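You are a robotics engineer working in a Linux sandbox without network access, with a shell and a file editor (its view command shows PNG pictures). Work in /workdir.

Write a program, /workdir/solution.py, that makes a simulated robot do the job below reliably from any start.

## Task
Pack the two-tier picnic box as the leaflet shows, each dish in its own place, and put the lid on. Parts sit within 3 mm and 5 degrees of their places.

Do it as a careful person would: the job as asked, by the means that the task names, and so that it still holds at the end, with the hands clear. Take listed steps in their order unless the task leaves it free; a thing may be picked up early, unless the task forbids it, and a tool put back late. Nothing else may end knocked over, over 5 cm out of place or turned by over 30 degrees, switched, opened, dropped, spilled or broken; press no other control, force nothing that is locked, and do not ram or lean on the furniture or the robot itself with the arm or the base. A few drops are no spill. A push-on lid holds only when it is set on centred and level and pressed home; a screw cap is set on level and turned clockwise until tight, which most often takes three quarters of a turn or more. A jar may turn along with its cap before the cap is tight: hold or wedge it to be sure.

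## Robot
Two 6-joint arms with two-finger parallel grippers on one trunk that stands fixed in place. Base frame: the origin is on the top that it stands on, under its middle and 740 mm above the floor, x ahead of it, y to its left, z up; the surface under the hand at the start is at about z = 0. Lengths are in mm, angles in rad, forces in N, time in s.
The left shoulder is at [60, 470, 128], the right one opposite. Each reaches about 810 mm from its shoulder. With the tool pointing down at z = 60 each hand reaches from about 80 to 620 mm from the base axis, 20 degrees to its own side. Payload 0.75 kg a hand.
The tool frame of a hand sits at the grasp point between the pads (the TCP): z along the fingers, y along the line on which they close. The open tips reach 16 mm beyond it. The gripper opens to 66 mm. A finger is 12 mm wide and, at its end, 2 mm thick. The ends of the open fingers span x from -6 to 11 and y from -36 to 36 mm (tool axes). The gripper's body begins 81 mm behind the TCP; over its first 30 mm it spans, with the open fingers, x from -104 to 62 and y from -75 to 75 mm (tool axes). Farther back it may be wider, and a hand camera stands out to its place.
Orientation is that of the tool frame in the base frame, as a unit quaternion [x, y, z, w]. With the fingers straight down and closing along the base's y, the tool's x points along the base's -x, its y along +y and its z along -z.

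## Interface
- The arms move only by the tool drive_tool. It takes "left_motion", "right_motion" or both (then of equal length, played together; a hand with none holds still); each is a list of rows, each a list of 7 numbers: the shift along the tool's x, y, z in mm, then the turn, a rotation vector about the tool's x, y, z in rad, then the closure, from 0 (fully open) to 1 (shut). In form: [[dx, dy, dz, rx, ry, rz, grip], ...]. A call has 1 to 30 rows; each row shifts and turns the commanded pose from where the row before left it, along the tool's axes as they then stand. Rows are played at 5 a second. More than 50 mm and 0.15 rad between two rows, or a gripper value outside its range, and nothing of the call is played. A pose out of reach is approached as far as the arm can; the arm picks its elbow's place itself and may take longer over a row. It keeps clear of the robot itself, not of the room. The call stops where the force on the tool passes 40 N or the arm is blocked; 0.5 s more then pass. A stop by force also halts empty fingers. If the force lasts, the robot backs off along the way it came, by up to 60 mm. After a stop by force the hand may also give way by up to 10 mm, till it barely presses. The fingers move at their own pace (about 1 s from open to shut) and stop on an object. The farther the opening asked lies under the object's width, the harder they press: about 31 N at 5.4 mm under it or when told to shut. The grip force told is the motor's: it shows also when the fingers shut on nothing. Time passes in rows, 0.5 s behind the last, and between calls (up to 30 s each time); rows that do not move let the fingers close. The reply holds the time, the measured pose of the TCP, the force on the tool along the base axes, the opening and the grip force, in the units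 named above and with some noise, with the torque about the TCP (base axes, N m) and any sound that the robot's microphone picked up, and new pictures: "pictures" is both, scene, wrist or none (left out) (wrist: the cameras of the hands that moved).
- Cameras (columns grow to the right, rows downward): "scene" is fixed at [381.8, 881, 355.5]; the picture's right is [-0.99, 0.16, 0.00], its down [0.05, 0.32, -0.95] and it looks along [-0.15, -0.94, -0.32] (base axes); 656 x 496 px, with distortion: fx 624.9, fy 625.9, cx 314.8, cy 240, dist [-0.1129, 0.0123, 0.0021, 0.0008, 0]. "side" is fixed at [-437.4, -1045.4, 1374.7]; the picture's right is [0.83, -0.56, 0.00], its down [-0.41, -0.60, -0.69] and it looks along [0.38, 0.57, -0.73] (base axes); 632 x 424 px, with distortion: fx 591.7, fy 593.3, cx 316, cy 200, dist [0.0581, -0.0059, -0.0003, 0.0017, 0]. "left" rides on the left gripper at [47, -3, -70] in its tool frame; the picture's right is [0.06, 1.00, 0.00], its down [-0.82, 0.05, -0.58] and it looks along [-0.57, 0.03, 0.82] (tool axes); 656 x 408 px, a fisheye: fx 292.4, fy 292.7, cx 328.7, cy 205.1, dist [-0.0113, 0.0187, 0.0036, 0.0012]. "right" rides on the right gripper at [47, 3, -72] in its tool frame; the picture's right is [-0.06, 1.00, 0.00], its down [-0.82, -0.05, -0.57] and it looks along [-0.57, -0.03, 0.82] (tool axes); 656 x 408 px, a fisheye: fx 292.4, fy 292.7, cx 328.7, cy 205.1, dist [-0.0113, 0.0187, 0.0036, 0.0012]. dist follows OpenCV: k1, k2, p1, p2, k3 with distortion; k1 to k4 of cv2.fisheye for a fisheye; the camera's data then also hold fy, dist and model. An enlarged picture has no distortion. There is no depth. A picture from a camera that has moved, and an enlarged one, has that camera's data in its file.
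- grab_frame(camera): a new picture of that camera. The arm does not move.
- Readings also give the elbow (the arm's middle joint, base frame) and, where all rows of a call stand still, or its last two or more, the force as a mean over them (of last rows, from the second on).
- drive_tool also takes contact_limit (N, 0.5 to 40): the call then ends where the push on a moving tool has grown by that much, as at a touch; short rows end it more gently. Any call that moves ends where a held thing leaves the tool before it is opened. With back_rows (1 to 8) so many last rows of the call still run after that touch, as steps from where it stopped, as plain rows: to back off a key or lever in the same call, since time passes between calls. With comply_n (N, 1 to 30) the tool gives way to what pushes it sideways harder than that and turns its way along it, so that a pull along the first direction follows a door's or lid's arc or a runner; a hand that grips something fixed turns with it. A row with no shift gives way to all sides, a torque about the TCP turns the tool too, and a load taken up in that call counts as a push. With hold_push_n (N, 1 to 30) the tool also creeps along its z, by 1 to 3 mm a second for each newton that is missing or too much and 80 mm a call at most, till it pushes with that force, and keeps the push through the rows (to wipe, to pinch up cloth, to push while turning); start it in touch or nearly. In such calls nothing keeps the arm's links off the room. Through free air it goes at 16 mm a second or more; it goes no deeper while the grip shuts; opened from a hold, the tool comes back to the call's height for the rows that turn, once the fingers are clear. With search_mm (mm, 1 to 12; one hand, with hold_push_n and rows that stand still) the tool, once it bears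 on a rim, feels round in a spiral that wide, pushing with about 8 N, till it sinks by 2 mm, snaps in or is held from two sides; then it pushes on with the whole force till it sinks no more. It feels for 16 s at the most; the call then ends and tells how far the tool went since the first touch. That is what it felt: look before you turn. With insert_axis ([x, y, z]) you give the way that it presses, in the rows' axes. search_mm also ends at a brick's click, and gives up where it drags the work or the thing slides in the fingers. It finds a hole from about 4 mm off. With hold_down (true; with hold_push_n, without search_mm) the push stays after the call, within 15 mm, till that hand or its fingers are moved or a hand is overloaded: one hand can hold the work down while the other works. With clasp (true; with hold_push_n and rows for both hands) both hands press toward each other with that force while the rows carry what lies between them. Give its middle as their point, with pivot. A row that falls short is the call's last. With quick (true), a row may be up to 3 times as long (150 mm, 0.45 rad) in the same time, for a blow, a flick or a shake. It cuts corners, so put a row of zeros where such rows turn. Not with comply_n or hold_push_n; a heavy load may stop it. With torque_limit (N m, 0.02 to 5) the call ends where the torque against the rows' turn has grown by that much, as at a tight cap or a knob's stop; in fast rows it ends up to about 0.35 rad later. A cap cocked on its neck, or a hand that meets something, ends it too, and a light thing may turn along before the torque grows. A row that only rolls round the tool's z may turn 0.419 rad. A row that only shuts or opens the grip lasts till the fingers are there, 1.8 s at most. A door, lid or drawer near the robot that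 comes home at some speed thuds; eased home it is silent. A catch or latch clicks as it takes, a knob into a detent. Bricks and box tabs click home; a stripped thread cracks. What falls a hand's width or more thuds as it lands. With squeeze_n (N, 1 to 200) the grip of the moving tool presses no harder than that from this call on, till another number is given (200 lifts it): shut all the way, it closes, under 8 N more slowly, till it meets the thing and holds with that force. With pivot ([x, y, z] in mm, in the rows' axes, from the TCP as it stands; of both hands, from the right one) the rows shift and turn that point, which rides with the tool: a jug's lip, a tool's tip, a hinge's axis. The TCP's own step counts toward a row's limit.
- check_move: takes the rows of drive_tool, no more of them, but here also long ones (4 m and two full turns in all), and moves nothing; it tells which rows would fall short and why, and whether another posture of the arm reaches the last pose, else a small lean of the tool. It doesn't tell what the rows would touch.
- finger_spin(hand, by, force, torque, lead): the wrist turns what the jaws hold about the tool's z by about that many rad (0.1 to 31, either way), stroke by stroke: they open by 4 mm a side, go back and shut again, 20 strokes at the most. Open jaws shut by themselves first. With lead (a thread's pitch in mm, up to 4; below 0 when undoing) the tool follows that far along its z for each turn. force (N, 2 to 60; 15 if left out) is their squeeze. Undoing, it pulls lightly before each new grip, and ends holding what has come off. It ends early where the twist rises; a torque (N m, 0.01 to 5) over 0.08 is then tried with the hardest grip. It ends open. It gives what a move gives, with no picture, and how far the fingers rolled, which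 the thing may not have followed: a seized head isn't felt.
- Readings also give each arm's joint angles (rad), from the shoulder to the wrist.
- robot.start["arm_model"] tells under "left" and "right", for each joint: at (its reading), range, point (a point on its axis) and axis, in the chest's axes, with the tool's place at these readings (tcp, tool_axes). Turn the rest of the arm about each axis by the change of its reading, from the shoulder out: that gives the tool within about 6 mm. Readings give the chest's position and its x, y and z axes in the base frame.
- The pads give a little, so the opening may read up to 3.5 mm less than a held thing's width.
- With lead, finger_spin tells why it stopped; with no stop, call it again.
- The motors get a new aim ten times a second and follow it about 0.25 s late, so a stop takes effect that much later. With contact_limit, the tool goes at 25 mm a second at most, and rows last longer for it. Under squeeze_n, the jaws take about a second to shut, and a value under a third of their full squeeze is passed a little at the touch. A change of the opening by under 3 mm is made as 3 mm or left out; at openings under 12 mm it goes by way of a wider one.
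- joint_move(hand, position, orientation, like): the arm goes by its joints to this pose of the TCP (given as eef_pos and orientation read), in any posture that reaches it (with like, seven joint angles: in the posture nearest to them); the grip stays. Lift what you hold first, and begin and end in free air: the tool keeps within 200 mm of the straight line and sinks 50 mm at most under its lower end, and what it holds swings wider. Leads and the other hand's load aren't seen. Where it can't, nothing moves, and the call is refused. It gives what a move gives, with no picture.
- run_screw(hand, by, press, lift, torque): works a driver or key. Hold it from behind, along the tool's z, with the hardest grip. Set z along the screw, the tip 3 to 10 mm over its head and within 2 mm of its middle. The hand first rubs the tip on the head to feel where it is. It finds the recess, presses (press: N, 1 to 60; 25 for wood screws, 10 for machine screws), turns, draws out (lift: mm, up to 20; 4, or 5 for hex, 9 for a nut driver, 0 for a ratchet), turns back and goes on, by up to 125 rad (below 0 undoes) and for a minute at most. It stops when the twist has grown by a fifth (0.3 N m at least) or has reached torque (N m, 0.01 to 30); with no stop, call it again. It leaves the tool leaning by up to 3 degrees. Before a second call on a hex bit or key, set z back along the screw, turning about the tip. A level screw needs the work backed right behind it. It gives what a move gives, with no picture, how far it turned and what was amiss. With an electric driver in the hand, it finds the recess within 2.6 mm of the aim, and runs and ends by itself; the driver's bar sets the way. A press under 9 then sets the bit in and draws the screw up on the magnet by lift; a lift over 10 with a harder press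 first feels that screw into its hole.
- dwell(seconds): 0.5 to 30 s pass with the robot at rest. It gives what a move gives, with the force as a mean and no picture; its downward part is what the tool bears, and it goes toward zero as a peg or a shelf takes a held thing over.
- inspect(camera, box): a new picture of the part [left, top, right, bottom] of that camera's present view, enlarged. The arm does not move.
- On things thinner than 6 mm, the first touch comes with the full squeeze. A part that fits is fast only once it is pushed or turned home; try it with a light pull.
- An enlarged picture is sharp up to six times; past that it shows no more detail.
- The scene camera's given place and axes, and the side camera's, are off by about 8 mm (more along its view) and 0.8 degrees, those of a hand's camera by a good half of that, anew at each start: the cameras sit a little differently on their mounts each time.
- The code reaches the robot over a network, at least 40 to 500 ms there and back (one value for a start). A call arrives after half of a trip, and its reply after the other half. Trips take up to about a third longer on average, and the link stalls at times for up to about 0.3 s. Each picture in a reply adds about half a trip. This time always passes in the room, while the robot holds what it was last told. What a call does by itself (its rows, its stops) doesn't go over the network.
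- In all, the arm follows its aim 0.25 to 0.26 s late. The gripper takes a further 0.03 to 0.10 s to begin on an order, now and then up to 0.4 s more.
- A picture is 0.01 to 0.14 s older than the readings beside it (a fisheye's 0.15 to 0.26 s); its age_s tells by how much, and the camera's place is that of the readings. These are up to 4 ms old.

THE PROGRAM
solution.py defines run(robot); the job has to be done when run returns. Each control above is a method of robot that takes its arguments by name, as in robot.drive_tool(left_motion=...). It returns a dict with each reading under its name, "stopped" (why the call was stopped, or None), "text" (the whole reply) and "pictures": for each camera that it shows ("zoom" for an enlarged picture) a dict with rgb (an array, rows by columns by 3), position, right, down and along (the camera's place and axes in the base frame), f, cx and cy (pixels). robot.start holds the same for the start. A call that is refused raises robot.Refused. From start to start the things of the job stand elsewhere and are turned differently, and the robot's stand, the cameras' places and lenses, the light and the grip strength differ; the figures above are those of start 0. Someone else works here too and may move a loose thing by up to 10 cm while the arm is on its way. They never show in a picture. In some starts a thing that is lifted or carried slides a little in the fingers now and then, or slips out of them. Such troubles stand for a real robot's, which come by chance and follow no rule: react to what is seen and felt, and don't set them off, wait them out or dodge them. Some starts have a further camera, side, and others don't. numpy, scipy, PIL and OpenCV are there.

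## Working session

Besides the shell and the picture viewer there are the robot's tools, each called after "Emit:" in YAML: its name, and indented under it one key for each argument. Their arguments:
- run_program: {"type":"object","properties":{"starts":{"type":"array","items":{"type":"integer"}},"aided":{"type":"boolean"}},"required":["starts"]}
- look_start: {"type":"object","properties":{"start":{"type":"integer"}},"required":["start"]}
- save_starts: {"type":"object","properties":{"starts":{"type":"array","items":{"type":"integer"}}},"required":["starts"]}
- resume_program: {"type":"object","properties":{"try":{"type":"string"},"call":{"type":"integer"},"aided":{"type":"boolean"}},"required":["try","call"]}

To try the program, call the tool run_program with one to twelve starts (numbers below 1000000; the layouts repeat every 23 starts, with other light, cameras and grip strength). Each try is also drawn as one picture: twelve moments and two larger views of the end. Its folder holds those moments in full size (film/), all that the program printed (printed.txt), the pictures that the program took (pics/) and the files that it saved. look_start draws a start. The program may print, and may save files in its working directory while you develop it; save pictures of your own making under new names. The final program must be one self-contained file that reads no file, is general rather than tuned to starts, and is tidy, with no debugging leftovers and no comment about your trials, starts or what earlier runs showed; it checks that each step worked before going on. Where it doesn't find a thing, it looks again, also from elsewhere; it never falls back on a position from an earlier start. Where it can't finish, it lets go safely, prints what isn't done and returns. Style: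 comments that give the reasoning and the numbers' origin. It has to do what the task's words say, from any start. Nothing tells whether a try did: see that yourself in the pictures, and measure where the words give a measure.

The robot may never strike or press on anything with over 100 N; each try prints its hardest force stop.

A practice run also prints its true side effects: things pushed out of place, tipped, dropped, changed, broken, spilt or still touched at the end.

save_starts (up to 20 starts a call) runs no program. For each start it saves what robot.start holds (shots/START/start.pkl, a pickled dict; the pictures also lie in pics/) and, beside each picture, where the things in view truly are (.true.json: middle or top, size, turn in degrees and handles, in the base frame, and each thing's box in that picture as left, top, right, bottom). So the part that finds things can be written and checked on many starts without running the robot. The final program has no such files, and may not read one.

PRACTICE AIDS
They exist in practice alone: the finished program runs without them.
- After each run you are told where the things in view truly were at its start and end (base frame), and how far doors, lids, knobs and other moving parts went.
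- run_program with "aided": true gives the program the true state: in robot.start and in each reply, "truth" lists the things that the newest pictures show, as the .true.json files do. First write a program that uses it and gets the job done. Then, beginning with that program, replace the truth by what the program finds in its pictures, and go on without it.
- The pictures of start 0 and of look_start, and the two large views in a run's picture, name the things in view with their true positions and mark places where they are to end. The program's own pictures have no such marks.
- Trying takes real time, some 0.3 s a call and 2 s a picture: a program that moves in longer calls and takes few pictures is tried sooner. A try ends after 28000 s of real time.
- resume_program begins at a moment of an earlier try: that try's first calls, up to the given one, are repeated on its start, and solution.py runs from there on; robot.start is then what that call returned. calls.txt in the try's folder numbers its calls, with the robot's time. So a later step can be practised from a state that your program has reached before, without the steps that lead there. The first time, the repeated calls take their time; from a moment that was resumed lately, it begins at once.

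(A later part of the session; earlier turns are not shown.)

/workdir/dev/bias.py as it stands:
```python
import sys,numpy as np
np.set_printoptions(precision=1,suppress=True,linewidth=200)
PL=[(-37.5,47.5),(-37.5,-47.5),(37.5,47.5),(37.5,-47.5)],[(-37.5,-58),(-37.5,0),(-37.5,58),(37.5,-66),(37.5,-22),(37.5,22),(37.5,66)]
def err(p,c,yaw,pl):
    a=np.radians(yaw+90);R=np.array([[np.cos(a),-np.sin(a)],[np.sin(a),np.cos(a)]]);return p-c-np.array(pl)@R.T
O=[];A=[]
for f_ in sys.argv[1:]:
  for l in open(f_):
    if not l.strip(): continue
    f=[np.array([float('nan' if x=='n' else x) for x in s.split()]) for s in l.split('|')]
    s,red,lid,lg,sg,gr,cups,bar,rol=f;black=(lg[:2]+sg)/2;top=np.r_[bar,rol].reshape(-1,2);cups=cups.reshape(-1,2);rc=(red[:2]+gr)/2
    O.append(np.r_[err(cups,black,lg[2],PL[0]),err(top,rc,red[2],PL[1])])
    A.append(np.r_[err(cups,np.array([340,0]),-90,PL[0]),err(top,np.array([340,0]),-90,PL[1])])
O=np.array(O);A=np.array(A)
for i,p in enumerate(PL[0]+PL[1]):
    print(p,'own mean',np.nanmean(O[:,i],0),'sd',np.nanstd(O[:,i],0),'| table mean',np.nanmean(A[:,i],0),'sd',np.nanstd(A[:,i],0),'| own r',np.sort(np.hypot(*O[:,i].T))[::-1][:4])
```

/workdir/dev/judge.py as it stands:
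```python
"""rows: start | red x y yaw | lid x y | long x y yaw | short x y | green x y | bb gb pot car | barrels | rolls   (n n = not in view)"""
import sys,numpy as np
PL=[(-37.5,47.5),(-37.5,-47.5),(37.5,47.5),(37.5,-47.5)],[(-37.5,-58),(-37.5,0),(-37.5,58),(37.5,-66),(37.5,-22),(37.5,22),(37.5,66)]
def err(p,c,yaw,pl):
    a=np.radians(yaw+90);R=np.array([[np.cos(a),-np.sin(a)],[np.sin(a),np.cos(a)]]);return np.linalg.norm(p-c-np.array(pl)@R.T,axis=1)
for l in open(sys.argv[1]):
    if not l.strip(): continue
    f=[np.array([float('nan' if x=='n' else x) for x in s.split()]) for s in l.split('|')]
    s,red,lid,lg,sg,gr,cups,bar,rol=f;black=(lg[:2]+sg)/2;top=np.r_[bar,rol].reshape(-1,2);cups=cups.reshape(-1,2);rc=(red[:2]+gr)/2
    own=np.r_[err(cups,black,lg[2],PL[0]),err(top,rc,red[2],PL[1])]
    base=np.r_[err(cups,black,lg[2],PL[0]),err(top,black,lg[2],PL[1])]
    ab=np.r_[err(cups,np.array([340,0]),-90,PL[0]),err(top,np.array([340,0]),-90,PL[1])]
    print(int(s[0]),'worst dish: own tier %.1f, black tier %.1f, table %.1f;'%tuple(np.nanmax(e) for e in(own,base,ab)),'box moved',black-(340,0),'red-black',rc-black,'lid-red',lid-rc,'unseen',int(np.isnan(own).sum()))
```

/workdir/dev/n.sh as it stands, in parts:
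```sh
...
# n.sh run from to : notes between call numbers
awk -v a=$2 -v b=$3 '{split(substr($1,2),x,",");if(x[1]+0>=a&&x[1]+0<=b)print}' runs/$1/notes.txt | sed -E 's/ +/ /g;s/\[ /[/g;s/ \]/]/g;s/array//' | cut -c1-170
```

Emit:
run_program:
  starts: [89,90,91,92,93,94,95,96,97,98,99,100]
  aided: true

```text
start 89: the program ran to its end; ended at 1314 s after 748 calls; force stops 0; side effects: none; picture: runs/050_start89/film.png
truly, at the start (base frame, mm): red tier middle [356.0, -239.0, 29.0], turned -99.0 degrees; black lid middle [92.0, 252.0, 21.0], turned -105.0 degrees; long gold divider middle [163.0, 10.0, 25.0], turned -93.0 degrees; short gold divider middle [203.0, 8.0, 25.0], turned -93.0 degrees; green divider middle [123.0, 13.0, 25.0], turned -93.0 degrees; black bean cup middle [142.0, -161.0, 17.0], turned 67.0 degrees; green bean cup middle [121.0, -250.0, 17.0], turned 79.0 degrees; potato salad cup middle [207.0, -264.0, 17.0], turned 114.0 degrees; carrot salad cup middle [261.0, -411.0, 17.0], turned 88.0 degrees; rice barrel middle [338.0, 214.0, 19.0], turned -74.0 degrees; rice barrel middle [323.0, 287.0, 19.0], turned -81.0 degrees; rice barrel middle [307.0, 360.0, 19.0], turned -76.0 degrees; sushi roll middle [420.0, 209.0, 18.0], turned 102.0 degrees; sushi roll middle [407.0, 272.0, 18.0], turned 172.0 degrees; sushi roll middle [394.0, 335.0, 18.0], turned -118.0 degrees; sushi roll middle [380.0, 397.0, 18.0], turned -48.0 degrees
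truly, at the end (base frame, mm): red tier middle [340.0, 1.0, 75.0], turned -90.0 degrees; black lid middle [341.0, 0.0, 120.0], turned -90.0 degrees; long gold divider middle [340.0, 1.0, 24.0], turned -90.0 degrees; short gold divider middle [340.0, 1.0, 24.0], turned 180.0 degrees; green divider middle [340.0, 1.0, 76.0], turned -90.0 degrees; black bean cup middle [304.0, 49.0, 22.0], turned 0.0 degrees; green bean cup middle [303.0, -47.0, 22.0], turned 40.0 degrees; potato salad cup middle [378.0, 49.0, 22.0], turned 105.0 degrees; carrot salad cup middle [377.0, -46.0, 22.0], turned 79.0 degrees; rice barrel middle [301.0, -58.0, 72.0], turned -90.0 degrees; rice barrel middle [302.0, 1.0, 72.0], turned -90.0 degrees; rice barrel middle [302.0, 60.0, 72.0], turned -90.0 degrees; sushi roll middle [378.0, -65.0, 71.0], turned -171.0 degrees; sushi roll middle [378.0, -21.0, 71.0], turned -180.0 degrees; sushi roll middle [379.0, 23.0, 71.0], turned -126.0 degrees; sushi roll middle [378.0, 68.0, 71.0], turned -119.0 degrees
potato salad cup: the right arm was stopped: stopped in row 7 (right hand): the held thing left the tool; the commanded pose is now the measured one
green bean cup: the right arm was stopped: stopped in row 7 (right hand): the held thing left the tool; the commanded pose is now the measured one
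red tier: the right arm was stopped: stopped in row 6 (right hand): the held thing left the tool; the commanded pose is now the measured one
rice barrel: it is not where it was
rice barrel: the left arm was stopped: stopped in row 6 (left hand): the held thing left the tool; the commanded pose is now the measured one
The box is packed and its lid is on.

start 90: the program ran to its end; ended at 1518 s after 728 calls; force stops 0; side effects: none; picture: runs/050_start90/film.png
truly, at the start (base frame, mm): red tier middle [366.0, -284.0, 29.0], turned -95.0 degrees; black lid middle [129.0, 218.0, 21.0], turned -91.0 degrees; long gold divider middle [132.0, 3.0, 25.0], turned -97.0 degrees; short gold divider middle [172.0, -2.0, 25.0], turned -97.0 degrees; green divider middle [92.0, 8.0, 25.0], turned -97.0 degrees; black bean cup middle [199.0, -154.0, 17.0], turned 92.0 degrees; green bean cup middle [213.0, -325.0, 17.0], turned 77.0 degrees; potato salad cup middle [172.0, -250.0, 17.0], turned 95.0 degrees; carrot salad cup middle [207.0, -434.0, 17.0], turned 104.0 degrees; rice barrel middle [349.0, 204.0, 19.0], turned -86.0 degrees; rice barrel middle [349.0, 279.0, 19.0], turned -93.0 degrees; rice barrel middle [349.0, 354.0, 19.0], turned -88.0 degrees; sushi roll middle [428.0, 183.0, 18.0], turned 90.0 degrees; sushi roll middle [428.0, 247.0, 18.0], turned 160.0 degrees; sushi roll middle [428.0, 311.0, 18.0], turned -130.0 degrees; sushi roll middle [428.0, 375.0, 18.0], turned -60.0 degrees
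truly, at the end (base frame, mm): red tier middle [341.0, 1.0, 75.0], turned -90.0 degrees; black lid middle [341.0, 1.0, 119.0], turned -90.0 degrees; long gold divider middle [341.0, 1.0, 24.0], turned -90.0 degrees; short gold divider middle [341.0, 1.0, 24.0], turned 180.0 degrees; green divider middle [340.0, 1.0, 76.0], turned -90.0 degrees; black bean cup middle [304.0, 48.0, 22.0], turned 32.0 degrees; green bean cup middle [304.0, -45.0, 22.0], turned 86.0 degrees; potato salad cup middle [379.0, 48.0, 22.0], turned 29.0 degrees; carrot salad cup middle [378.0, -46.0, 22.0], turned 98.0 degrees; rice barrel middle [302.0, -56.0, 72.0], turned -90.0 degrees; rice barrel middle [304.0, 1.0, 72.0], turned -90.0 degrees; rice barrel middle [303.0, 59.0, 72.0], turned -90.0 degrees; sushi roll middle [377.0, -66.0, 71.0], turned -171.0 degrees; sushi roll middle [379.0, -22.0, 71.0], turned 176.0 degrees; sushi roll middle [378.0, 23.0, 71.0], turned -166.0 degrees; sushi roll middle [378.0, 68.0, 71.0], turned -135.0 degrees
rice barrel: the left arm was stopped: stopped in row 9 (left hand): the held thing left the tool; the commanded pose is now the measured one
The box is packed and its lid is on.

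start 91: the program ran to its end; ended at 938 s after 541 calls; force stops 0; side effects: none; picture: runs/050_start91/film.png
truly, at the start (base frame, mm): red tier middle [360.0, -263.0, 29.0], turned -118.0 degrees; black lid middle [145.0, 210.0, 21.0], turned -89.0 degrees; long gold divider middle [173.0, -22.0, 25.0], turned -106.0 degrees; short gold divider middle [212.0, -32.0, 25.0], turned -106.0 degrees; green divider middle [135.0, -11.0, 25.0], turned -106.0 degrees; black bean cup middle [172.0, -170.0, 17.0], turned 87.0 degrees; green bean cup middle [117.0, -303.0, 17.0], turned 109.0 degrees; potato salad cup middle [86.0, -160.0, 17.0], turned 65.0 degrees; carrot salad cup middle [327.0, -465.0, 17.0], turned 115.0 degrees; rice barrel middle [344.0, 207.0, 19.0], turned -77.0 degrees; rice barrel middle [332.0, 282.0, 19.0], turned -84.0 degrees; rice barrel middle [321.0, 356.0, 19.0], turned -79.0 degrees; sushi roll middle [425.0, 199.0, 18.0], turned 99.0 degrees; sushi roll middle [416.0, 262.0, 18.0], turned 169.0 degrees; sushi roll middle [406.0, 325.0, 18.0], turned -121.0 degrees; sushi roll middle [396.0, 389.0, 18.0], turned -51.0 degrees
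truly, at the end (base frame, mm): red tier middle [339.0, 0.0, 75.0], turned -90.0 degrees; black lid middle [339.0, 0.0, 119.0], turned -90.0 degrees; long gold divider middle [340.0, 0.0, 24.0], turned -90.0 degrees; short gold divider middle [340.0, 0.0, 24.0], turned 180.0 degrees; green divider middle [339.0, 0.0, 76.0], turned -90.0 degrees; black bean cup middle [304.0, 48.0, 22.0], turned 26.0 degrees; green bean cup middle [302.0, -48.0, 22.0], turned 63.0 degrees; potato salad cup middle [377.0, 47.0, 22.0], turned 4.0 degrees; carrot salad cup middle [377.0, -49.0, 22.0], turned 115.0 degrees; rice barrel middle [301.0, -59.0, 72.0], turned -91.0 degrees; rice barrel middle [301.0, -1.0, 72.0], turned -90.0 degrees; rice barrel middle [300.0, 58.0, 72.0], turned -90.0 degrees; sushi roll middle [377.0, -66.0, 71.0], turned -148.0 degrees; sushi roll middle [376.0, -23.0, 71.0], turned 176.0 degrees; sushi roll middle [376.0, 22.0, 71.0], turned -127.0 degrees; sushi roll middle [377.0, 66.0, 71.0], turned -127.0 degrees
The box is packed and its lid is on.

start 92: the program ran to its end; ended at 1064 s after 583 calls; force stops 0; side effects: none; picture: runs/050_start92/film.png
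truly, at the start (base frame, mm): red tier middle [366.0, -277.0, 29.0], turned -76.0 degrees; black lid middle [63.0, 236.0, 21.0], turned -79.0 degrees; long gold divider middle [145.0, -9.0, 25.0], turned -109.0 degrees; short gold divider middle [183.0, -22.0, 25.0], turned -109.0 degrees; green divider middle [107.0, 3.0, 25.0], turned -109.0 degrees; black bean cup middle [200.0, -158.0, 17.0], turned 83.0 degrees; green bean cup middle [166.0, -318.0, 17.0], turned 89.0 degrees; potato salad cup middle [132.0, -237.0, 17.0], turned 77.0 degrees; carrot salad cup middle [220.0, -440.0, 17.0], turned 90.0 degrees; rice barrel middle [317.0, 223.0, 19.0], turned -90.0 degrees; rice barrel middle [321.0, 298.0, 19.0], turned -97.0 degrees; rice barrel middle [326.0, 372.0, 19.0], turned -92.0 degrees; sushi roll middle [394.0, 197.0, 18.0], turned 86.0 degrees; sushi roll middle [398.0, 261.0, 18.0], turned 156.0 degrees; sushi roll middle [402.0, 325.0, 18.0], turned -134.0 degrees; sushi roll middle [406.0, 389.0, 18.0], turned -64.0 degrees
truly, at the end (base frame, mm): red tier middle [341.0, 0.0, 75.0], turned -90.0 degrees; black lid middle [341.0, 0.0, 119.0], turned -90.0 degrees; long gold divider middle [340.0, 0.0, 24.0], turned -90.0 degrees; short gold divider middle [340.0, 0.0, 24.0], turned 180.0 degrees; green divider middle [341.0, -1.0, 76.0], turned -90.0 degrees; black bean cup middle [303.0, 47.0, 22.0], turned 20.0 degrees; green bean cup middle [302.0, -46.0, 22.0], turned 58.0 degrees; potato salad cup middle [379.0, 49.0, 22.0], turned 22.0 degrees; carrot salad cup middle [377.0, -47.0, 22.0], turned 81.0 degrees; rice barrel middle [303.0, -58.0, 72.0], turned -90.0 degrees; rice barrel middle [303.0, 0.0, 72.0], turned -90.0 degrees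; rice barrel middle [303.0, 59.0, 72.0], turned -90.0 degrees; sushi roll middle [377.0, -67.0, 71.0], turned -157.0 degrees; sushi roll middle [379.0, -23.0, 71.0], turned 168.0 degrees; sushi roll middle [379.0, 21.0, 71.0], turned -174.0 degrees; sushi roll middle [379.0, 66.0, 71.0], turned -141.0 degrees
The box is packed and its lid is on.

start 93: the program ran to its end; ended at 998 s after 564 calls; force stops 0; side effects: none; picture: runs/050_start93/film.png
truly, at the start (base frame, mm): red tier middle [371.0, -274.0, 29.0], turned -79.0 degrees; black lid middle [67.0, 245.0, 21.0], turned -91.0 degrees; long gold divider middle [162.0, 37.0, 25.0], turned -77.0 degrees; short gold divider middle [201.0, 46.0, 25.0], turned -77.0 degrees; green divider middle [123.0, 28.0, 25.0], turned -77.0 degrees; black bean cup middle [206.0, -164.0, 17.0], turned 85.0 degrees; green bean cup middle [125.0, -272.0, 17.0], turned 71.0 degrees; potato salad cup middle [93.0, -124.0, 17.0], turned 115.0 degrees; carrot salad cup middle [210.0, -316.0, 17.0], turned 114.0 degrees; rice barrel middle [300.0, 196.0, 19.0], turned -94.0 degrees; rice barrel middle [311.0, 270.0, 19.0], turned -101.0 degrees; rice barrel middle [322.0, 345.0, 19.0], turned -96.0 degrees; sushi roll middle [376.0, 164.0, 18.0], turned 82.0 degrees; sushi roll middle [385.0, 227.0, 18.0], turned 152.0 degrees; sushi roll middle [394.0, 291.0, 18.0], turned -138.0 degrees; sushi roll middle [403.0, 354.0, 18.0], turned -68.0 degrees
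truly, at the end (base frame, mm): red tier middle [340.0, 0.0, 75.0], turned -90.0 degrees; black lid middle [340.0, -1.0, 120.0], turned -90.0 degrees; long gold divider middle [340.0, 0.0, 24.0], turned -90.0 degrees; short gold divider middle [340.0, 1.0, 24.0], turned 180.0 degrees; green divider middle [340.0, -1.0, 76.0], turned -90.0 degrees; black bean cup middle [302.0, 47.0, 22.0], turned 33.0 degrees; green bean cup middle [303.0, -48.0, 22.0], turned 26.0 degrees; potato salad cup middle [379.0, 48.0, 22.0], turned 56.0 degrees; carrot salad cup middle [378.0, -47.0, 22.0], turned 68.0 degrees; rice barrel middle [302.0, -59.0, 72.0], turned -90.0 degrees; rice barrel middle [301.0, -1.0, 72.0], turned -90.0 degrees; rice barrel middle [301.0, 58.0, 72.0], turned -90.0 degrees; sushi roll middle [377.0, -68.0, 71.0], turned -151.0 degrees; sushi roll middle [377.0, -23.0, 71.0], turned 174.0 degrees; sushi roll middle [378.0, 22.0, 71.0], turned -168.0 degrees; sushi roll middle [378.0, 67.0, 71.0], turned -143.0 degrees
The box is packed and its lid is on.

start 94: the program ran to its end; ended at 1129 s after 676 calls; force stops 0; side effects: none; picture: runs/050_start94/film.png
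truly, at the start (base frame, mm): red tier middle [380.0, -249.0, 29.0], turned -79.0 degrees; black lid middle [148.0, 251.0, 21.0], turned -102.0 degrees; long gold divider middle [136.0, 12.0, 25.0], turned -115.0 degrees; short gold divider middle [172.0, -5.0, 25.0], turned -115.0 degrees; green divider middle [100.0, 29.0, 25.0], turned -115.0 degrees; black bean cup middle [208.0, -119.0, 17.0], turned 97.0 degrees; green bean cup middle [225.0, -323.0, 17.0], turned 94.0 degrees; potato salad cup middle [126.0, -198.0, 17.0], turned 102.0 degrees; carrot salad cup middle [78.0, -320.0, 17.0], turned 73.0 degrees; rice barrel middle [353.0, 231.0, 19.0], turned -86.0 degrees; rice barrel middle [353.0, 306.0, 19.0], turned -93.0 degrees; rice barrel middle [353.0, 381.0, 19.0], turned -88.0 degrees; sushi roll middle [432.0, 211.0, 18.0], turned 90.0 degrees; sushi roll middle [432.0, 275.0, 18.0], turned 160.0 degrees; sushi roll middle [432.0, 339.0, 18.0], turned -130.0 degrees; sushi roll middle [432.0, 403.0, 18.0], turned -60.0 degrees
truly, at the end (base frame, mm): red tier middle [340.0, 0.0, 75.0], turned -90.0 degrees; black lid middle [340.0, 0.0, 119.0], turned -90.0 degrees; long gold divider middle [340.0, -1.0, 24.0], turned -90.0 degrees; short gold divider middle [339.0, -1.0, 24.0], turned 180.0 degrees; green divider middle [340.0, -1.0, 76.0], turned -90.0 degrees; black bean cup middle [301.0, 47.0, 22.0], turned 44.0 degrees; green bean cup middle [303.0, -49.0, 22.0], turned 79.0 degrees; potato salad cup middle [378.0, 47.0, 22.0], turned 32.0 degrees; carrot salad cup middle [376.0, -49.0, 22.0], turned -2.0 degrees; rice barrel middle [302.0, -59.0, 72.0], turned -90.0 degrees; rice barrel middle [301.0, -1.0, 72.0], turned -91.0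 degrees; rice barrel middle [302.0, 58.0, 72.0], turned -91.0 degrees; sushi roll middle [378.0, -66.0, 71.0], turned -156.0 degrees; sushi roll middle [378.0, -21.0, 71.0], turned 168.0 degrees; sushi roll middle [376.0, 22.0, 71.0], turned -167.0 degrees; sushi roll middle [377.0, 67.0, 71.0], turned -142.0 degrees
potato salad cup: it is not where it was
The box is packed and its lid is on.

start 95: the program ran to its end; ended at 884 s after 506 calls; force stops 0; side effects: none; picture: runs/050_start95/film.png
truly, at the start (base frame, mm): red tier middle [381.0, -231.0, 29.0], turned -101.0 degrees; black lid middle [113.0, 244.0, 21.0], turned -90.0 degrees; long gold divider middle [165.0, -8.0, 25.0], turned -94.0 degrees; short gold divider middle [205.0, -11.0, 25.0], turned -94.0 degrees; green divider middle [125.0, -6.0, 25.0], turned -94.0 degrees; black bean cup middle [225.0, -170.0, 17.0], turned 91.0 degrees; green bean cup middle [208.0, -318.0, 17.0], turned 86.0 degrees; potato salad cup middle [102.0, -194.0, 17.0], turned 116.0 degrees; carrot salad cup middle [307.0, -461.0, 17.0], turned 86.0 degrees; rice barrel middle [332.0, 195.0, 19.0], turned -82.0 degrees; rice barrel middle [328.0, 270.0, 19.0], turned -89.0 degrees; rice barrel middle [323.0, 345.0, 19.0], turned -84.0 degrees; sushi roll middle [413.0, 180.0, 18.0], turned 94.0 degrees; sushi roll middle [409.0, 243.0, 18.0], turned 164.0 degrees; sushi roll middle [405.0, 307.0, 18.0], turned -126.0 degrees; sushi roll middle [401.0, 371.0, 18.0], turned -56.0 degrees
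truly, at the end (base frame, mm): red tier middle [341.0, 0.0, 75.0], turned -90.0 degrees; black lid middle [341.0, 0.0, 120.0], turned -90.0 degrees; long gold divider middle [340.0, 0.0, 24.0], turned -90.0 degrees; short gold divider middle [340.0, 0.0, 24.0], turned -180.0 degrees; green divider middle [341.0, 0.0, 76.0], turned -90.0 degrees; black bean cup middle [303.0, 47.0, 22.0], turned 39.0 degrees; green bean cup middle [304.0, -47.0, 22.0], turned 66.0 degrees; potato salad cup middle [377.0, 48.0, 22.0], turned 55.0 degrees; carrot salad cup middle [379.0, -47.0, 22.0], turned 85.0 degrees; rice barrel middle [303.0, -59.0, 72.0], turned -90.0 degrees; rice barrel middle [302.0, 0.0, 72.0], turned -90.0 degrees; rice barrel middle [303.0, 58.0, 72.0], turned -90.0 degrees; sushi roll middle [379.0, -67.0, 71.0], turned -148.0 degrees; sushi roll middle [377.0, -21.0, 71.0], turned 177.0 degrees; sushi roll middle [378.0, 23.0, 71.0], turned -127.0 degrees; sushi roll middle [379.0, 67.0, 71.0], turned -134.0 degrees
The box is packed and its lid is on.

start 96: the program ran to its end; ended at 981 s after 520 calls; force stops 0; side effects: none; picture: runs/050_start96/film.png
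truly, at the start (base frame, mm): red tier middle [355.0, -272.0, 29.0], turned -69.0 degrees; black lid middle [146.0, 251.0, 21.0], turned -93.0 degrees; long gold divider middle [161.0, 27.0, 25.0], turned -73.0 degrees; short gold divider middle [199.0, 38.0, 25.0], turned -73.0 degrees; green divider middle [123.0, 15.0, 25.0], turned -73.0 degrees; black bean cup middle [196.0, -145.0, 17.0], turned 123.0 degrees; green bean cup middle [158.0, -327.0, 17.0], turned 93.0 degrees; potato salad cup middle [98.0, -171.0, 17.0], turned 114.0 degrees; carrot salad cup middle [327.0, -468.0, 17.0], turned 94.0 degrees; rice barrel middle [333.0, 215.0, 19.0], turned -76.0 degrees; rice barrel middle [320.0, 288.0, 19.0], turned -83.0 degrees; rice barrel middle [306.0, 362.0, 19.0], turned -78.0 degrees; sushi roll middle [415.0, 209.0, 18.0], turned 100.0 degrees; sushi roll middle [403.0, 271.0, 18.0], turned 170.0 degrees; sushi roll middle [392.0, 334.0, 18.0], turned -120.0 degrees; sushi roll middle [380.0, 397.0, 18.0], turned -50.0 degrees
truly, at the end (base frame, mm): red tier middle [340.0, 1.0, 75.0], turned -90.0 degrees; black lid middle [340.0, 1.0, 119.0], turned -90.0 degrees; long gold divider middle [340.0, 1.0, 24.0], turned -90.0 degrees; short gold divider middle [340.0, 1.0, 24.0], turned 180.0 degrees; green divider middle [340.0, 1.0, 76.0], turned -90.0 degrees; black bean cup middle [302.0, 48.0, 22.0], turned 88.0 degrees; green bean cup middle [303.0, -46.0, 22.0], turned 63.0 degrees; potato salad cup middle [378.0, 50.0, 22.0], turned 54.0 degrees; carrot salad cup middle [378.0, -46.0, 22.0], turned 94.0 degrees; rice barrel middle [300.0, -56.0, 72.0], turned -90.0 degrees; rice barrel middle [302.0, 1.0, 72.0], turned -90.0 degrees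; rice barrel middle [301.0, 60.0, 72.0], turned -90.0 degrees; sushi roll middle [377.0, -66.0, 71.0], turned -148.0 degrees; sushi roll middle [377.0, -21.0, 71.0], turned 177.0 degrees; sushi roll middle [378.0, 23.0, 71.0], turned -127.0 degrees; sushi roll middle [378.0, 66.0, 71.0], turned -125.0 degrees
black bean cup: it is not where it was
The box is packed and its lid is on.

start 97: the program ran to its end; ended at 892 s after 528 calls; force stops 0; side effects: none; picture: runs/050_start97/film.png
truly, at the start (base frame, mm): red tier middle [349.0, -257.0, 29.0], turned -75.0 degrees; black lid middle [122.0, 248.0, 21.0], turned -99.0 degrees; long gold divider middle [175.0, 25.0, 25.0], turned -97.0 degrees; short gold divider middle [215.0, 20.0, 25.0], turned -97.0 degrees; green divider middle [136.0, 30.0, 25.0], turned -97.0 degrees; black bean cup middle [136.0, -159.0, 17.0], turned 122.0 degrees; green bean cup middle [107.0, -275.0, 17.0], turned 62.0 degrees; potato salad cup middle [184.0, -282.0, 17.0], turned 90.0 degrees; carrot salad cup middle [248.0, -457.0, 17.0], turned 64.0 degrees; rice barrel middle [306.0, 248.0, 19.0], turned -92.0 degrees; rice barrel middle [314.0, 322.0, 19.0], turned -99.0 degrees; rice barrel middle [322.0, 397.0, 19.0], turned -94.0 degrees; sushi roll middle [382.0, 218.0, 18.0], turned 84.0 degrees; sushi roll middle [389.0, 282.0, 18.0], turned 154.0 degrees; sushi roll middle [396.0, 345.0, 18.0], turned -136.0 degrees; sushi roll middle [403.0, 409.0, 18.0], turned -66.0 degrees
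truly, at the end (base frame, mm): red tier middle [339.0, -1.0, 75.0], turned -90.0 degrees; black lid middle [339.0, -1.0, 119.0], turned -90.0 degrees; long gold divider middle [339.0, 0.0, 24.0], turned -90.0 degrees; short gold divider middle [339.0, 0.0, 24.0], turned 180.0 degrees; green divider middle [339.0, -1.0, 76.0], turned -90.0 degrees; black bean cup middle [303.0, 47.0, 22.0], turned 54.0 degrees; green bean cup middle [303.0, -48.0, 22.0], turned 17.0 degrees; potato salad cup middle [377.0, 47.0, 22.0], turned 90.0 degrees; rice barrel middle [300.0, -60.0, 72.0], turned -90.0 degrees; rice barrel middle [300.0, -1.0, 72.0], turned -90.0 degrees; rice barrel middle [301.0, 58.0, 72.0], turned -90.0 degrees; sushi roll middle [376.0, -68.0, 71.0], turned -158.0 degrees; sushi roll middle [376.0, -22.0, 71.0], turned 131.0 degrees; sushi roll middle [377.0, 22.0, 71.0], turned -174.0 degrees; sushi roll middle [377.0, 64.0, 71.0], turned -150.0 degrees; steel rice tray middle [351.0, 318.0, 6.0], turned -96.0 degrees
The box is packed and its lid is on.

start 98: the program ran to its end; ended at 1109 s after 661 calls; force stops 0; side effects: none; picture: runs/050_start98/film.png
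truly, at the start (base frame, mm): red tier middle [388.0, -226.0, 29.0], turned -95.0 degrees; black lid middle [107.0, 244.0, 21.0], turned -61.0 degrees; long gold divider middle [157.0, -25.0, 25.0], turned -108.0 degrees; short gold divider middle [195.0, -37.0, 25.0], turned -108.0 degrees; green divider middle [119.0, -12.0, 25.0], turned -108.0 degrees; black bean cup middle [186.0, -164.0, 17.0], turned 72.0 degrees; green bean cup middle [91.0, -211.0, 17.0], turned 78.0 degrees; potato salad cup middle [216.0, -294.0, 17.0], turned 83.0 degrees; carrot salad cup middle [95.0, -328.0, 17.0], turned 87.0 degrees; rice barrel middle [329.0, 201.0, 19.0], turned -76.0 degrees; rice barrel middle [316.0, 275.0, 19.0], turned -83.0 degrees; rice barrel middle [303.0, 349.0, 19.0], turned -78.0 degrees; sushi roll middle [410.0, 195.0, 18.0], turned 100.0 degrees; sushi roll middle [399.0, 258.0, 18.0], turned 170.0 degrees; sushi roll middle [388.0, 321.0, 18.0], turned -120.0 degrees; sushi roll middle [377.0, 384.0, 18.0], turned -50.0 degrees
truly, at the end (base frame, mm): red tier middle [340.0, -1.0, 75.0], turned -90.0 degrees; black lid middle [340.0, 0.0, 119.0], turned -91.0 degrees; long gold divider middle [340.0, 0.0, 24.0], turned -90.0 degrees; short gold divider middle [340.0, 0.0, 24.0], turned 180.0 degrees; green divider middle [341.0, 0.0, 76.0], turned -90.0 degrees; black bean cup middle [302.0, 48.0, 22.0], turned 9.0 degrees; green bean cup middle [302.0, -47.0, 22.0], turned 25.0 degrees; potato salad cup middle [378.0, 47.0, 22.0], turned 60.0 degrees; carrot salad cup middle [377.0, -49.0, 22.0], turned 19.0 degrees; rice barrel middle [303.0, -59.0, 72.0], turned -90.0 degrees; rice barrel middle [304.0, -1.0, 72.0], turned -90.0 degrees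; rice barrel middle [303.0, 59.0, 72.0], turned -90.0 degrees; sushi roll middle [379.0, -67.0, 71.0], turned -149.0 degrees; sushi roll middle [377.0, -23.0, 71.0], turned 175.0 degrees; sushi roll middle [379.0, 22.0, 71.0], turned -128.0 degrees; sushi roll middle [380.0, 65.0, 71.0], turned -126.0 degrees
The box is packed and its lid is on.

start 99: the program ran to its end; ended at 1006 s after 526 calls; force stops 0; side effects: none; picture: runs/050_start99/film.png
truly, at the start (base frame, mm): red tier middle [358.0, -255.0, 29.0], turned -93.0 degrees; black lid middle [114.0, 255.0, 21.0], turned -72.0 degrees; long gold divider middle [171.0, 16.0, 25.0], turned -80.0 degrees; short gold divider middle [211.0, 23.0, 25.0], turned -80.0 degrees; green divider middle [132.0, 9.0, 25.0], turned -80.0 degrees; black bean cup middle [207.0, -138.0, 17.0], turned 109.0 degrees; green bean cup middle [110.0, -222.0, 17.0], turned 120.0 degrees; potato salad cup middle [198.0, -287.0, 17.0], turned 77.0 degrees; carrot salad cup middle [192.0, -383.0, 17.0], turned 106.0 degrees; rice barrel middle [323.0, 214.0, 19.0], turned -88.0 degrees; rice barrel middle [325.0, 289.0, 19.0], turned -95.0 degrees; rice barrel middle [327.0, 364.0, 19.0], turned -90.0 degrees; sushi roll middle [401.0, 190.0, 18.0], turned 88.0 degrees; sushi roll middle [403.0, 254.0, 18.0], turned 158.0 degrees; sushi roll middle [405.0, 318.0, 18.0], turned -132.0 degrees; sushi roll middle [407.0, 382.0, 18.0], turned -62.0 degrees
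truly, at the end (base frame, mm): red tier middle [340.0, 0.0, 75.0], turned -90.0 degrees; black lid middle [340.0, 0.0, 120.0], turned -90.0 degrees; long gold divider middle [340.0, 1.0, 24.0], turned -90.0 degrees; short gold divider middle [340.0, 1.0, 24.0], turned 180.0 degrees; green divider middle [340.0, 1.0, 76.0], turned -90.0 degrees; black bean cup middle [302.0, 48.0, 22.0], turned 50.0 degrees; green bean cup middle [302.0, -47.0, 22.0], turned 75.0 degrees; potato salad cup middle [376.0, 49.0, 22.0], turned 55.0 degrees; carrot salad cup middle [375.0, -47.0, 22.0], turned 85.0 degrees; rice barrel middle [302.0, -58.0, 72.0], turned -90.0 degrees; rice barrel middle [301.0, 0.0, 72.0], turned -90.0 degrees; rice barrel middle [301.0, 58.0, 72.0], turned -90.0 degrees; sushi roll middle [377.0, -67.0, 71.0], turned -159.0 degrees; sushi roll middle [377.0, -22.0, 71.0], turned 172.0 degrees; sushi roll middle [378.0, 22.0, 71.0], turned -169.0 degrees; sushi roll middle [377.0, 67.0, 71.0], turned -135.0 degrees
rice barrel: it is not where it was
The box is packed and its lid is on.

start 100: the program ran to its end; ended at 1216 s after 620 calls; force stops 0; side effects: none; picture: runs/050_start100/film.png
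truly, at the start (base frame, mm): red tier middle [366.0, -271.0, 29.0], turned -92.0 degrees; black lid middle [78.0, 223.0, 21.0], turned -86.0 degrees; long gold divider middle [181.0, -17.0, 25.0], turned -91.0 degrees; short gold divider middle [221.0, -18.0, 25.0], turned -91.0 degrees; green divider middle [141.0, -17.0, 25.0], turned -91.0 degrees; black bean cup middle [175.0, -159.0, 17.0], turned 85.0 degrees; green bean cup middle [168.0, -315.0, 17.0], turned 98.0 degrees; potato salad cup middle [215.0, -232.0, 17.0], turned 83.0 degrees; carrot salad cup middle [224.0, -434.0, 17.0], turned 117.0 degrees; rice barrel middle [306.0, 180.0, 19.0], turned -86.0 degrees; rice barrel middle [306.0, 255.0, 19.0], turned -93.0 degrees; rice barrel middle [306.0, 330.0, 19.0], turned -88.0 degrees; sushi roll middle [385.0, 159.0, 18.0], turned 90.0 degrees; sushi roll middle [385.0, 223.0, 18.0], turned 160.0 degrees; sushi roll middle [385.0, 287.0, 18.0], turned -130.0 degrees; sushi roll middle [385.0, 351.0, 18.0], turned -60.0 degrees
truly, at the end (base frame, mm): red tier middle [340.0, 0.0, 75.0], turned -90.0 degrees; black lid middle [340.0, 0.0, 119.0], turned -90.0 degrees; short gold divider middle [339.0, 0.0, 24.0], turned 180.0 degrees; green divider middle [339.0, 0.0, 76.0], turned -90.0 degrees; black bean cup middle [301.0, 48.0, 22.0], turned 3.0 degrees; green bean cup middle [302.0, -46.0, 22.0], turned 84.0 degrees; potato salad cup middle [376.0, 47.0, 22.0], turned 54.0 degrees; carrot salad cup middle [378.0, -47.0, 22.0], turned 108.0 degrees; rice barrel middle [302.0, -59.0, 72.0], turned -91.0 degrees; rice barrel middle [300.0, 1.0, 72.0], turned -90.0 degrees; rice barrel middle [302.0, 59.0, 72.0], turned -90.0 degrees;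 sushi roll middle [378.0, -66.0, 71.0], turned -142.0 degrees; sushi roll middle [377.0, -22.0, 71.0], turned 174.0 degrees; sushi roll middle [378.0, 21.0, 71.0], turned -129.0 degrees; sushi roll middle [379.0, 68.0, 71.0], turned -129.0 degrees; steel rice tray middle [343.0, 255.0, 6.0], turned -90.0 degrees
green bean cup: it is not where it was
The box is packed and its lid is on.
```

```bash
cd /workdir && ls -la solution.py && grep -c '#D$' solution.py; cat > dev/end050.txt <<'EOF'
89|340 1 -90|341 0|340 1 -90|340 1|340 1|304 49 303 -47 378 49 377 -46|301 -58 302 1 302 60|378 -65 378 -21 379 23 378 68
90|341 1 -90|341 1|341 1 -90|341 1|340 1|304 48 304 -45 379 48 378 -46|302 -56 304 1 303 59|377 -66 379 -22 378 23 378 68
91|339 0 -90|339 0|340 0 -90|340 0|339 0|304 48 302 -48 377 47 377 -49|301 -59 301 -1 300 58|377 -66 376 -23 376 22 377 66
92|341 0 -90|341 0|340 0 -90|340 0|341 -1|303 47 302 -46 379 49 377 -47|303 -58 303 0 303 59|377 -67 379 -23 379 21 379 66
93|340 0 -90|340 -1|340 0 -90|340 1|340 -1|302 47 303 -48 379 48 378 -47|302 -59 301 -1 301 58|377 -68 377 -23 378 22 378 67
94|340 0 -90|340 0|340 -1 -90|339 -1|340 -1|301 47 303 -49 378 47 376 -49|302 -59 301 -1 302 58|378 -66 378 -21 376 22 377 67
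95|341 0 -90|341 0|340 0 -90|340 0|341 0|303 47 304 -47 377 48 379 -47|303 -59 302 0 303 58|379 -67 377 -21 378 23 379 67
96|340 1 -90|340 1|340 1 -90|340 1|340 1|302 48 303 -46 378 50 378 -46|300 -56 302 1 301 60|377 -66 377 -21 378 23 378 66
97|339 -1 -90|339 -1|339 0 -90|339 0|339 -1|303 47 303 -48 377 47 n n|300 -60 300 -1 301 58|376 -68 376 -22 377 22 377 64
98|340 -1 -90|340 0|340 0 -90|340 0|341 0|302 48 302 -47 378 47 377 -49|303 -59 304 -1 303 59|379 -67 377 -23 379 22 380 65
99|340 0 -90|340 0|340 1 -90|340 1|340 1|302 48 302 -47 376 49 375 -47|302 -58 301 0 301 58|377 -67 377 -22 378 22 377 67
100|340 0 -90|340 0|339 0 -90|339 0|339 0|301 48 302 -46 376 47 378 -47|302 -59 300 1 302 59|378 -66 377 -22 378 21 379 68
EOF
python3 dev/judge.py dev/end050.txt; python3 dev/bias.py dev/end047.txt dev/end050.txt | cut -c1-60; python3 dev/t64.py 050
```

```text
-rw-r--r-- 1 agent agent 106415 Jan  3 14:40 solution.py
34
89 worst dish: own tier 1.8, black tier 1.8, table 2.1; box moved [0. 1.] red-black [0. 0.] lid-red [ 1. -1.] unseen 0
90 worst dish: own tier 1.6, black tier 1.8, table 2.9; box moved [1. 1.] red-black [-0.5  0. ] lid-red [0.5 0. ] unseen 0
91 worst dish: own tier 1.6, black tier 2.5, table 2.5; box moved [0. 0.] red-black [-1.  0.] lid-red [0. 0.] unseen 0
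92 worst dish: own tier 2.1, black tier 2.1, table 2.1; box moved [0. 0.] red-black [ 1.  -0.5] lid-red [0.  0.5] unseen 0
93 worst dish: own tier 1.6, black tier 2.5, table 2.1; box moved [0.  0.5] red-black [ 0. -1.] lid-red [ 0.  -0.5] unseen 0
94 worst dish: own tier 1.6, black tier 2.2, table 2.1; box moved [-0.5 -1. ] red-black [0.5 0.5] lid-red [0.  0.5] unseen 0
95 worst dish: own tier 1.8, black tier 1.8, table 1.8; box moved [0. 0.] red-black [1. 0.] lid-red [0. 0.] unseen 0
96 worst dish: own tier 2.7, black tier 2.7, table 3.2; box moved [0. 1.] red-black [0. 0.] lid-red [0. 0.] unseen 0
97 worst dish: own tier 1.8, black tier 2.5, table 3.2; box moved [-1.  0.] red-black [ 0. -1.] lid-red [0. 0.] unseen 1
98 worst dish: own tier 2.1, black tier 2.7, table 2.7; box moved [0. 0.] red-black [ 0.5 -0.5] lid-red [-0.5  0.5] unseen 0
99 worst dish: own tier 2.5, black tier 2.5, table 2.5; box moved [0. 1.] red-black [ 0.  -0.5] lid-red [ 0.  -0.5] unseen 0
100 worst dish: own tier 2.8, black tier 3.2, table 2.7; box moved [-1.  0.] red-black [0.5 0. ] lid-red [0.5 0. ] unseen 0
(-37.5, 47.5) own mean [0.4 0.1] sd [0.8 0.8] | table mean [
(-37.5, -47.5) own mean [0.5 0.3] sd [0.7 0.9] | table mean 
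(37.5, 47.5) own mean [0.6 0.3] sd [0.9 0.8] | table mean [0
(37.5, -47.5) own mean [-0.1 -0.2] sd [1.1 0.8] | table mean
(-37.5, -58) own mean [-0.9 -0.4] sd [0.8 0.8] | table mean 
(-37.5, 0) own mean [-0.6  0. ] sd [1.  0.5] | table mean [-
(-37.5, 58) own mean [-0.5  0.4] sd [0.7 0.6] | table mean [
(37.5, -66) own mean [-0.5 -0.4] sd [1.  0.8] | table mean [
(37.5, -22) own mean [-0.2 -0.3] sd [0.6 0.7] | table mean [
(37.5, 22) own mean [0.3 0.2] sd [0.7 0.7] | table mean [0.2
(37.5, 66) own mean [0.5 0.4] sd [0.7 0.8] | table mean [0.5
potato sal -47.5 n12 meas [-0.2  0.3  0.2] true [0.  0.3] [0.6 0.9] m-t [-0.2 -0.1] [0.5 0.3] eye [ 21. -59. 156.] [4. 7.] maxtrue 2.1
carrot sal  47.5 n12 meas [-0.  -0.   0.2] true [ 0.  -0.2] [1.  1.1] m-t [-0.   0.2] [0.5 0.4] eye [ -3. -37. 176.] [ 4. 10.] maxtrue 2.5
black bean -47.5 n12 meas [0.2 0.1 0.1] true [0.  0.1] [0.7 0.9] m-t [0.1 0.1] [0.4 0.2] eye [  4. -62. 157.] [3. 6.] maxtrue 1.6
green bean  47.5 n12 meas [-0.   0.6  0.1] true [-0.1  0.2] [0.9 0.6] m-t [0.1 0.3] [0.4 0.5] eye [ 14. -33. 177.] [3. 4.] maxtrue 1.6
rice barre    58 n12 meas [ 0.5 -0.3 -0.3] true [ 0.4 -1. ] [0.6 0.7] m-t [0.  0.6] [0.3 0.2] eye [ -4. -42. 171.] [3. 5.] maxtrue 2.7
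rice barre     0 n12 meas [ 0.2 -0.6 -0.4] true [ 0.1 -0.9] [0.5 0.9] m-t [0.1 0.3] [0.4 0.3] eye [  2. -45. 169.] [2. 3.] maxtrue 2.2
rice barre   -58 n12 meas [-0.6 -0.7 -0.3] true [-0.7 -0.8] [0.7 0.6] m-t [0.1 0.1] [0.4 0.4] eye [  1. -45. 173.] [3. 3.] maxtrue 2.1
sushi roll    66 n12 meas [0.2 0.2 0.2] true [ 0.6 -0. ] [0.7 0.8] m-t [-0.4  0.3] [0.4 0.4] eye [ 44.  -3. 174.] [5. 4.] maxtrue 1.8
sushi roll    22 n12 meas [-0.4 -0.1  0.4] true [ 0.1 -0.1] [0.9 0.7] m-t [-0.5  0. ] [0.4 0.5] eye [-45. -48. 160.] [4. 3.] maxtrue 1.8
sushi roll   -22 n12 meas [-0.   0.1  0.3] true [0.  0.2] [0.6 0.7] m-t [-0.  -0.1] [0.5 0.4] eye [-40. -43. 167.] [3. 3.] maxtrue 1.6
sushi roll   -66 n12 meas [ 0.3  0.1 -0.2] true [-0.5  0.5] [1.  0.7] m-t [ 0.8 -0.4] [0.6 0.4] eye [-44.  -1. 177.] [3. 2.] maxtrue 2.8
```

```bash
cd /workdir && for s in $(seq 89 100); do echo "== $s: $(grep shifted runs/050_start$s/notes.txt | wc -l) steps, last $(grep shifted runs/050_start$s/notes.txt | tail -1 | cut -d']' -f2)"; grep -B2 -A1 "not where it was" runs/050_start$s/notes.txt | sed -E 's/ +/ /g;s/array//' | cut -c1-150; done
```

```text
== 89: 1 steps, last      shifted 99 1.0 [0.1 0.4 0. 
[470,v114] STATE rice barrel 2 470
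[472,v114] plan rice barrel L 0.8 (0, 0, 17, ([14.9, 29.5])) 9 1
[474,v115] TROUBLE it is not where it was
[476,v116] box from above 274 0.99 [-0.2 -0.1 -0.4 -0.3 -0.3 -0.1]
== 90: 12 steps, last      shifted 99 1.0 [0.9 0.4 0. 
== 91: 10 steps, last      shifted 98 0.99 [-0.3 -0.3  0.1
== 92: 10 steps, last      shifted 99 1.0 [0.2 0.5 0.1
== 93: 1 steps, last      shifted 96 0.99 [0.  0.4 0.1
== 94: 8 steps, last      shifted 99 1.0 [-0.2 -0.4  0. 
[151,v57] STATE short gold divider 0 151
[153,v57] plan potato salad cup R 2.6 (0, 15, 13, ([ 5. , 62.9])) 75 23
[155,v58] TROUBLE it is not where it was
[157,v59] box from above 123 0.98 [ 0.7 0.8 0.2 -0.1 -0.1 -0.1]
== 95: 3 steps, last      shifted 98 0.99 [0.  0.3 0.1
== 96: 1 steps, last      shifted 96 0.99 [-0.1  0.3  0.1
[147,v42] STATE carrot salad cup 0 147
[148,v42] plan black bean cup R 2.3 (0, 10, 13, ([ 5.2, 28.6])) 68 7
[150,v43] TROUBLE it is not where it was
[152,v44] box from above 129 1.0 [ 0.9 -0.4 -0.1 -0.1 0.2 -0. ]
== 97: 1 steps, last      shifted 98 0.99 [-0.5 -0.2 -0. 
== 98: 8 steps, last      shifted 99 1.0 [-0.3 -0.4  0.1
== 99: 10 steps, last      shifted 99 1.0 [-0.2  0.4  0.2
[323,v87] STATE rice barrel 2 323
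[325,v87] plan rice barrel L 0.7 (0, 0, 17, ([14.9, 29.5])) -4 0
[327,v88] TROUBLE it is not where it was
[329,v89] box from above 257 1.0 [-0.5 -0.3 0.1 -0.1 -0.1 -0. ]
== 100: 1 steps, last      shifted 98 1.0 [-0.5  0.1  0.1
[204,v51] STATE black bean cup 0 204
[205,v51] plan green bean cup R 1.8 (0, -5, 13, ([ 5.2, 57.1])) 53 30
[207,v52] TROUBLE it is not where it was
[209,v53] box from above 130 0.98 [ 0.4 0.5 0. -0. -0.1 -0. ]
```

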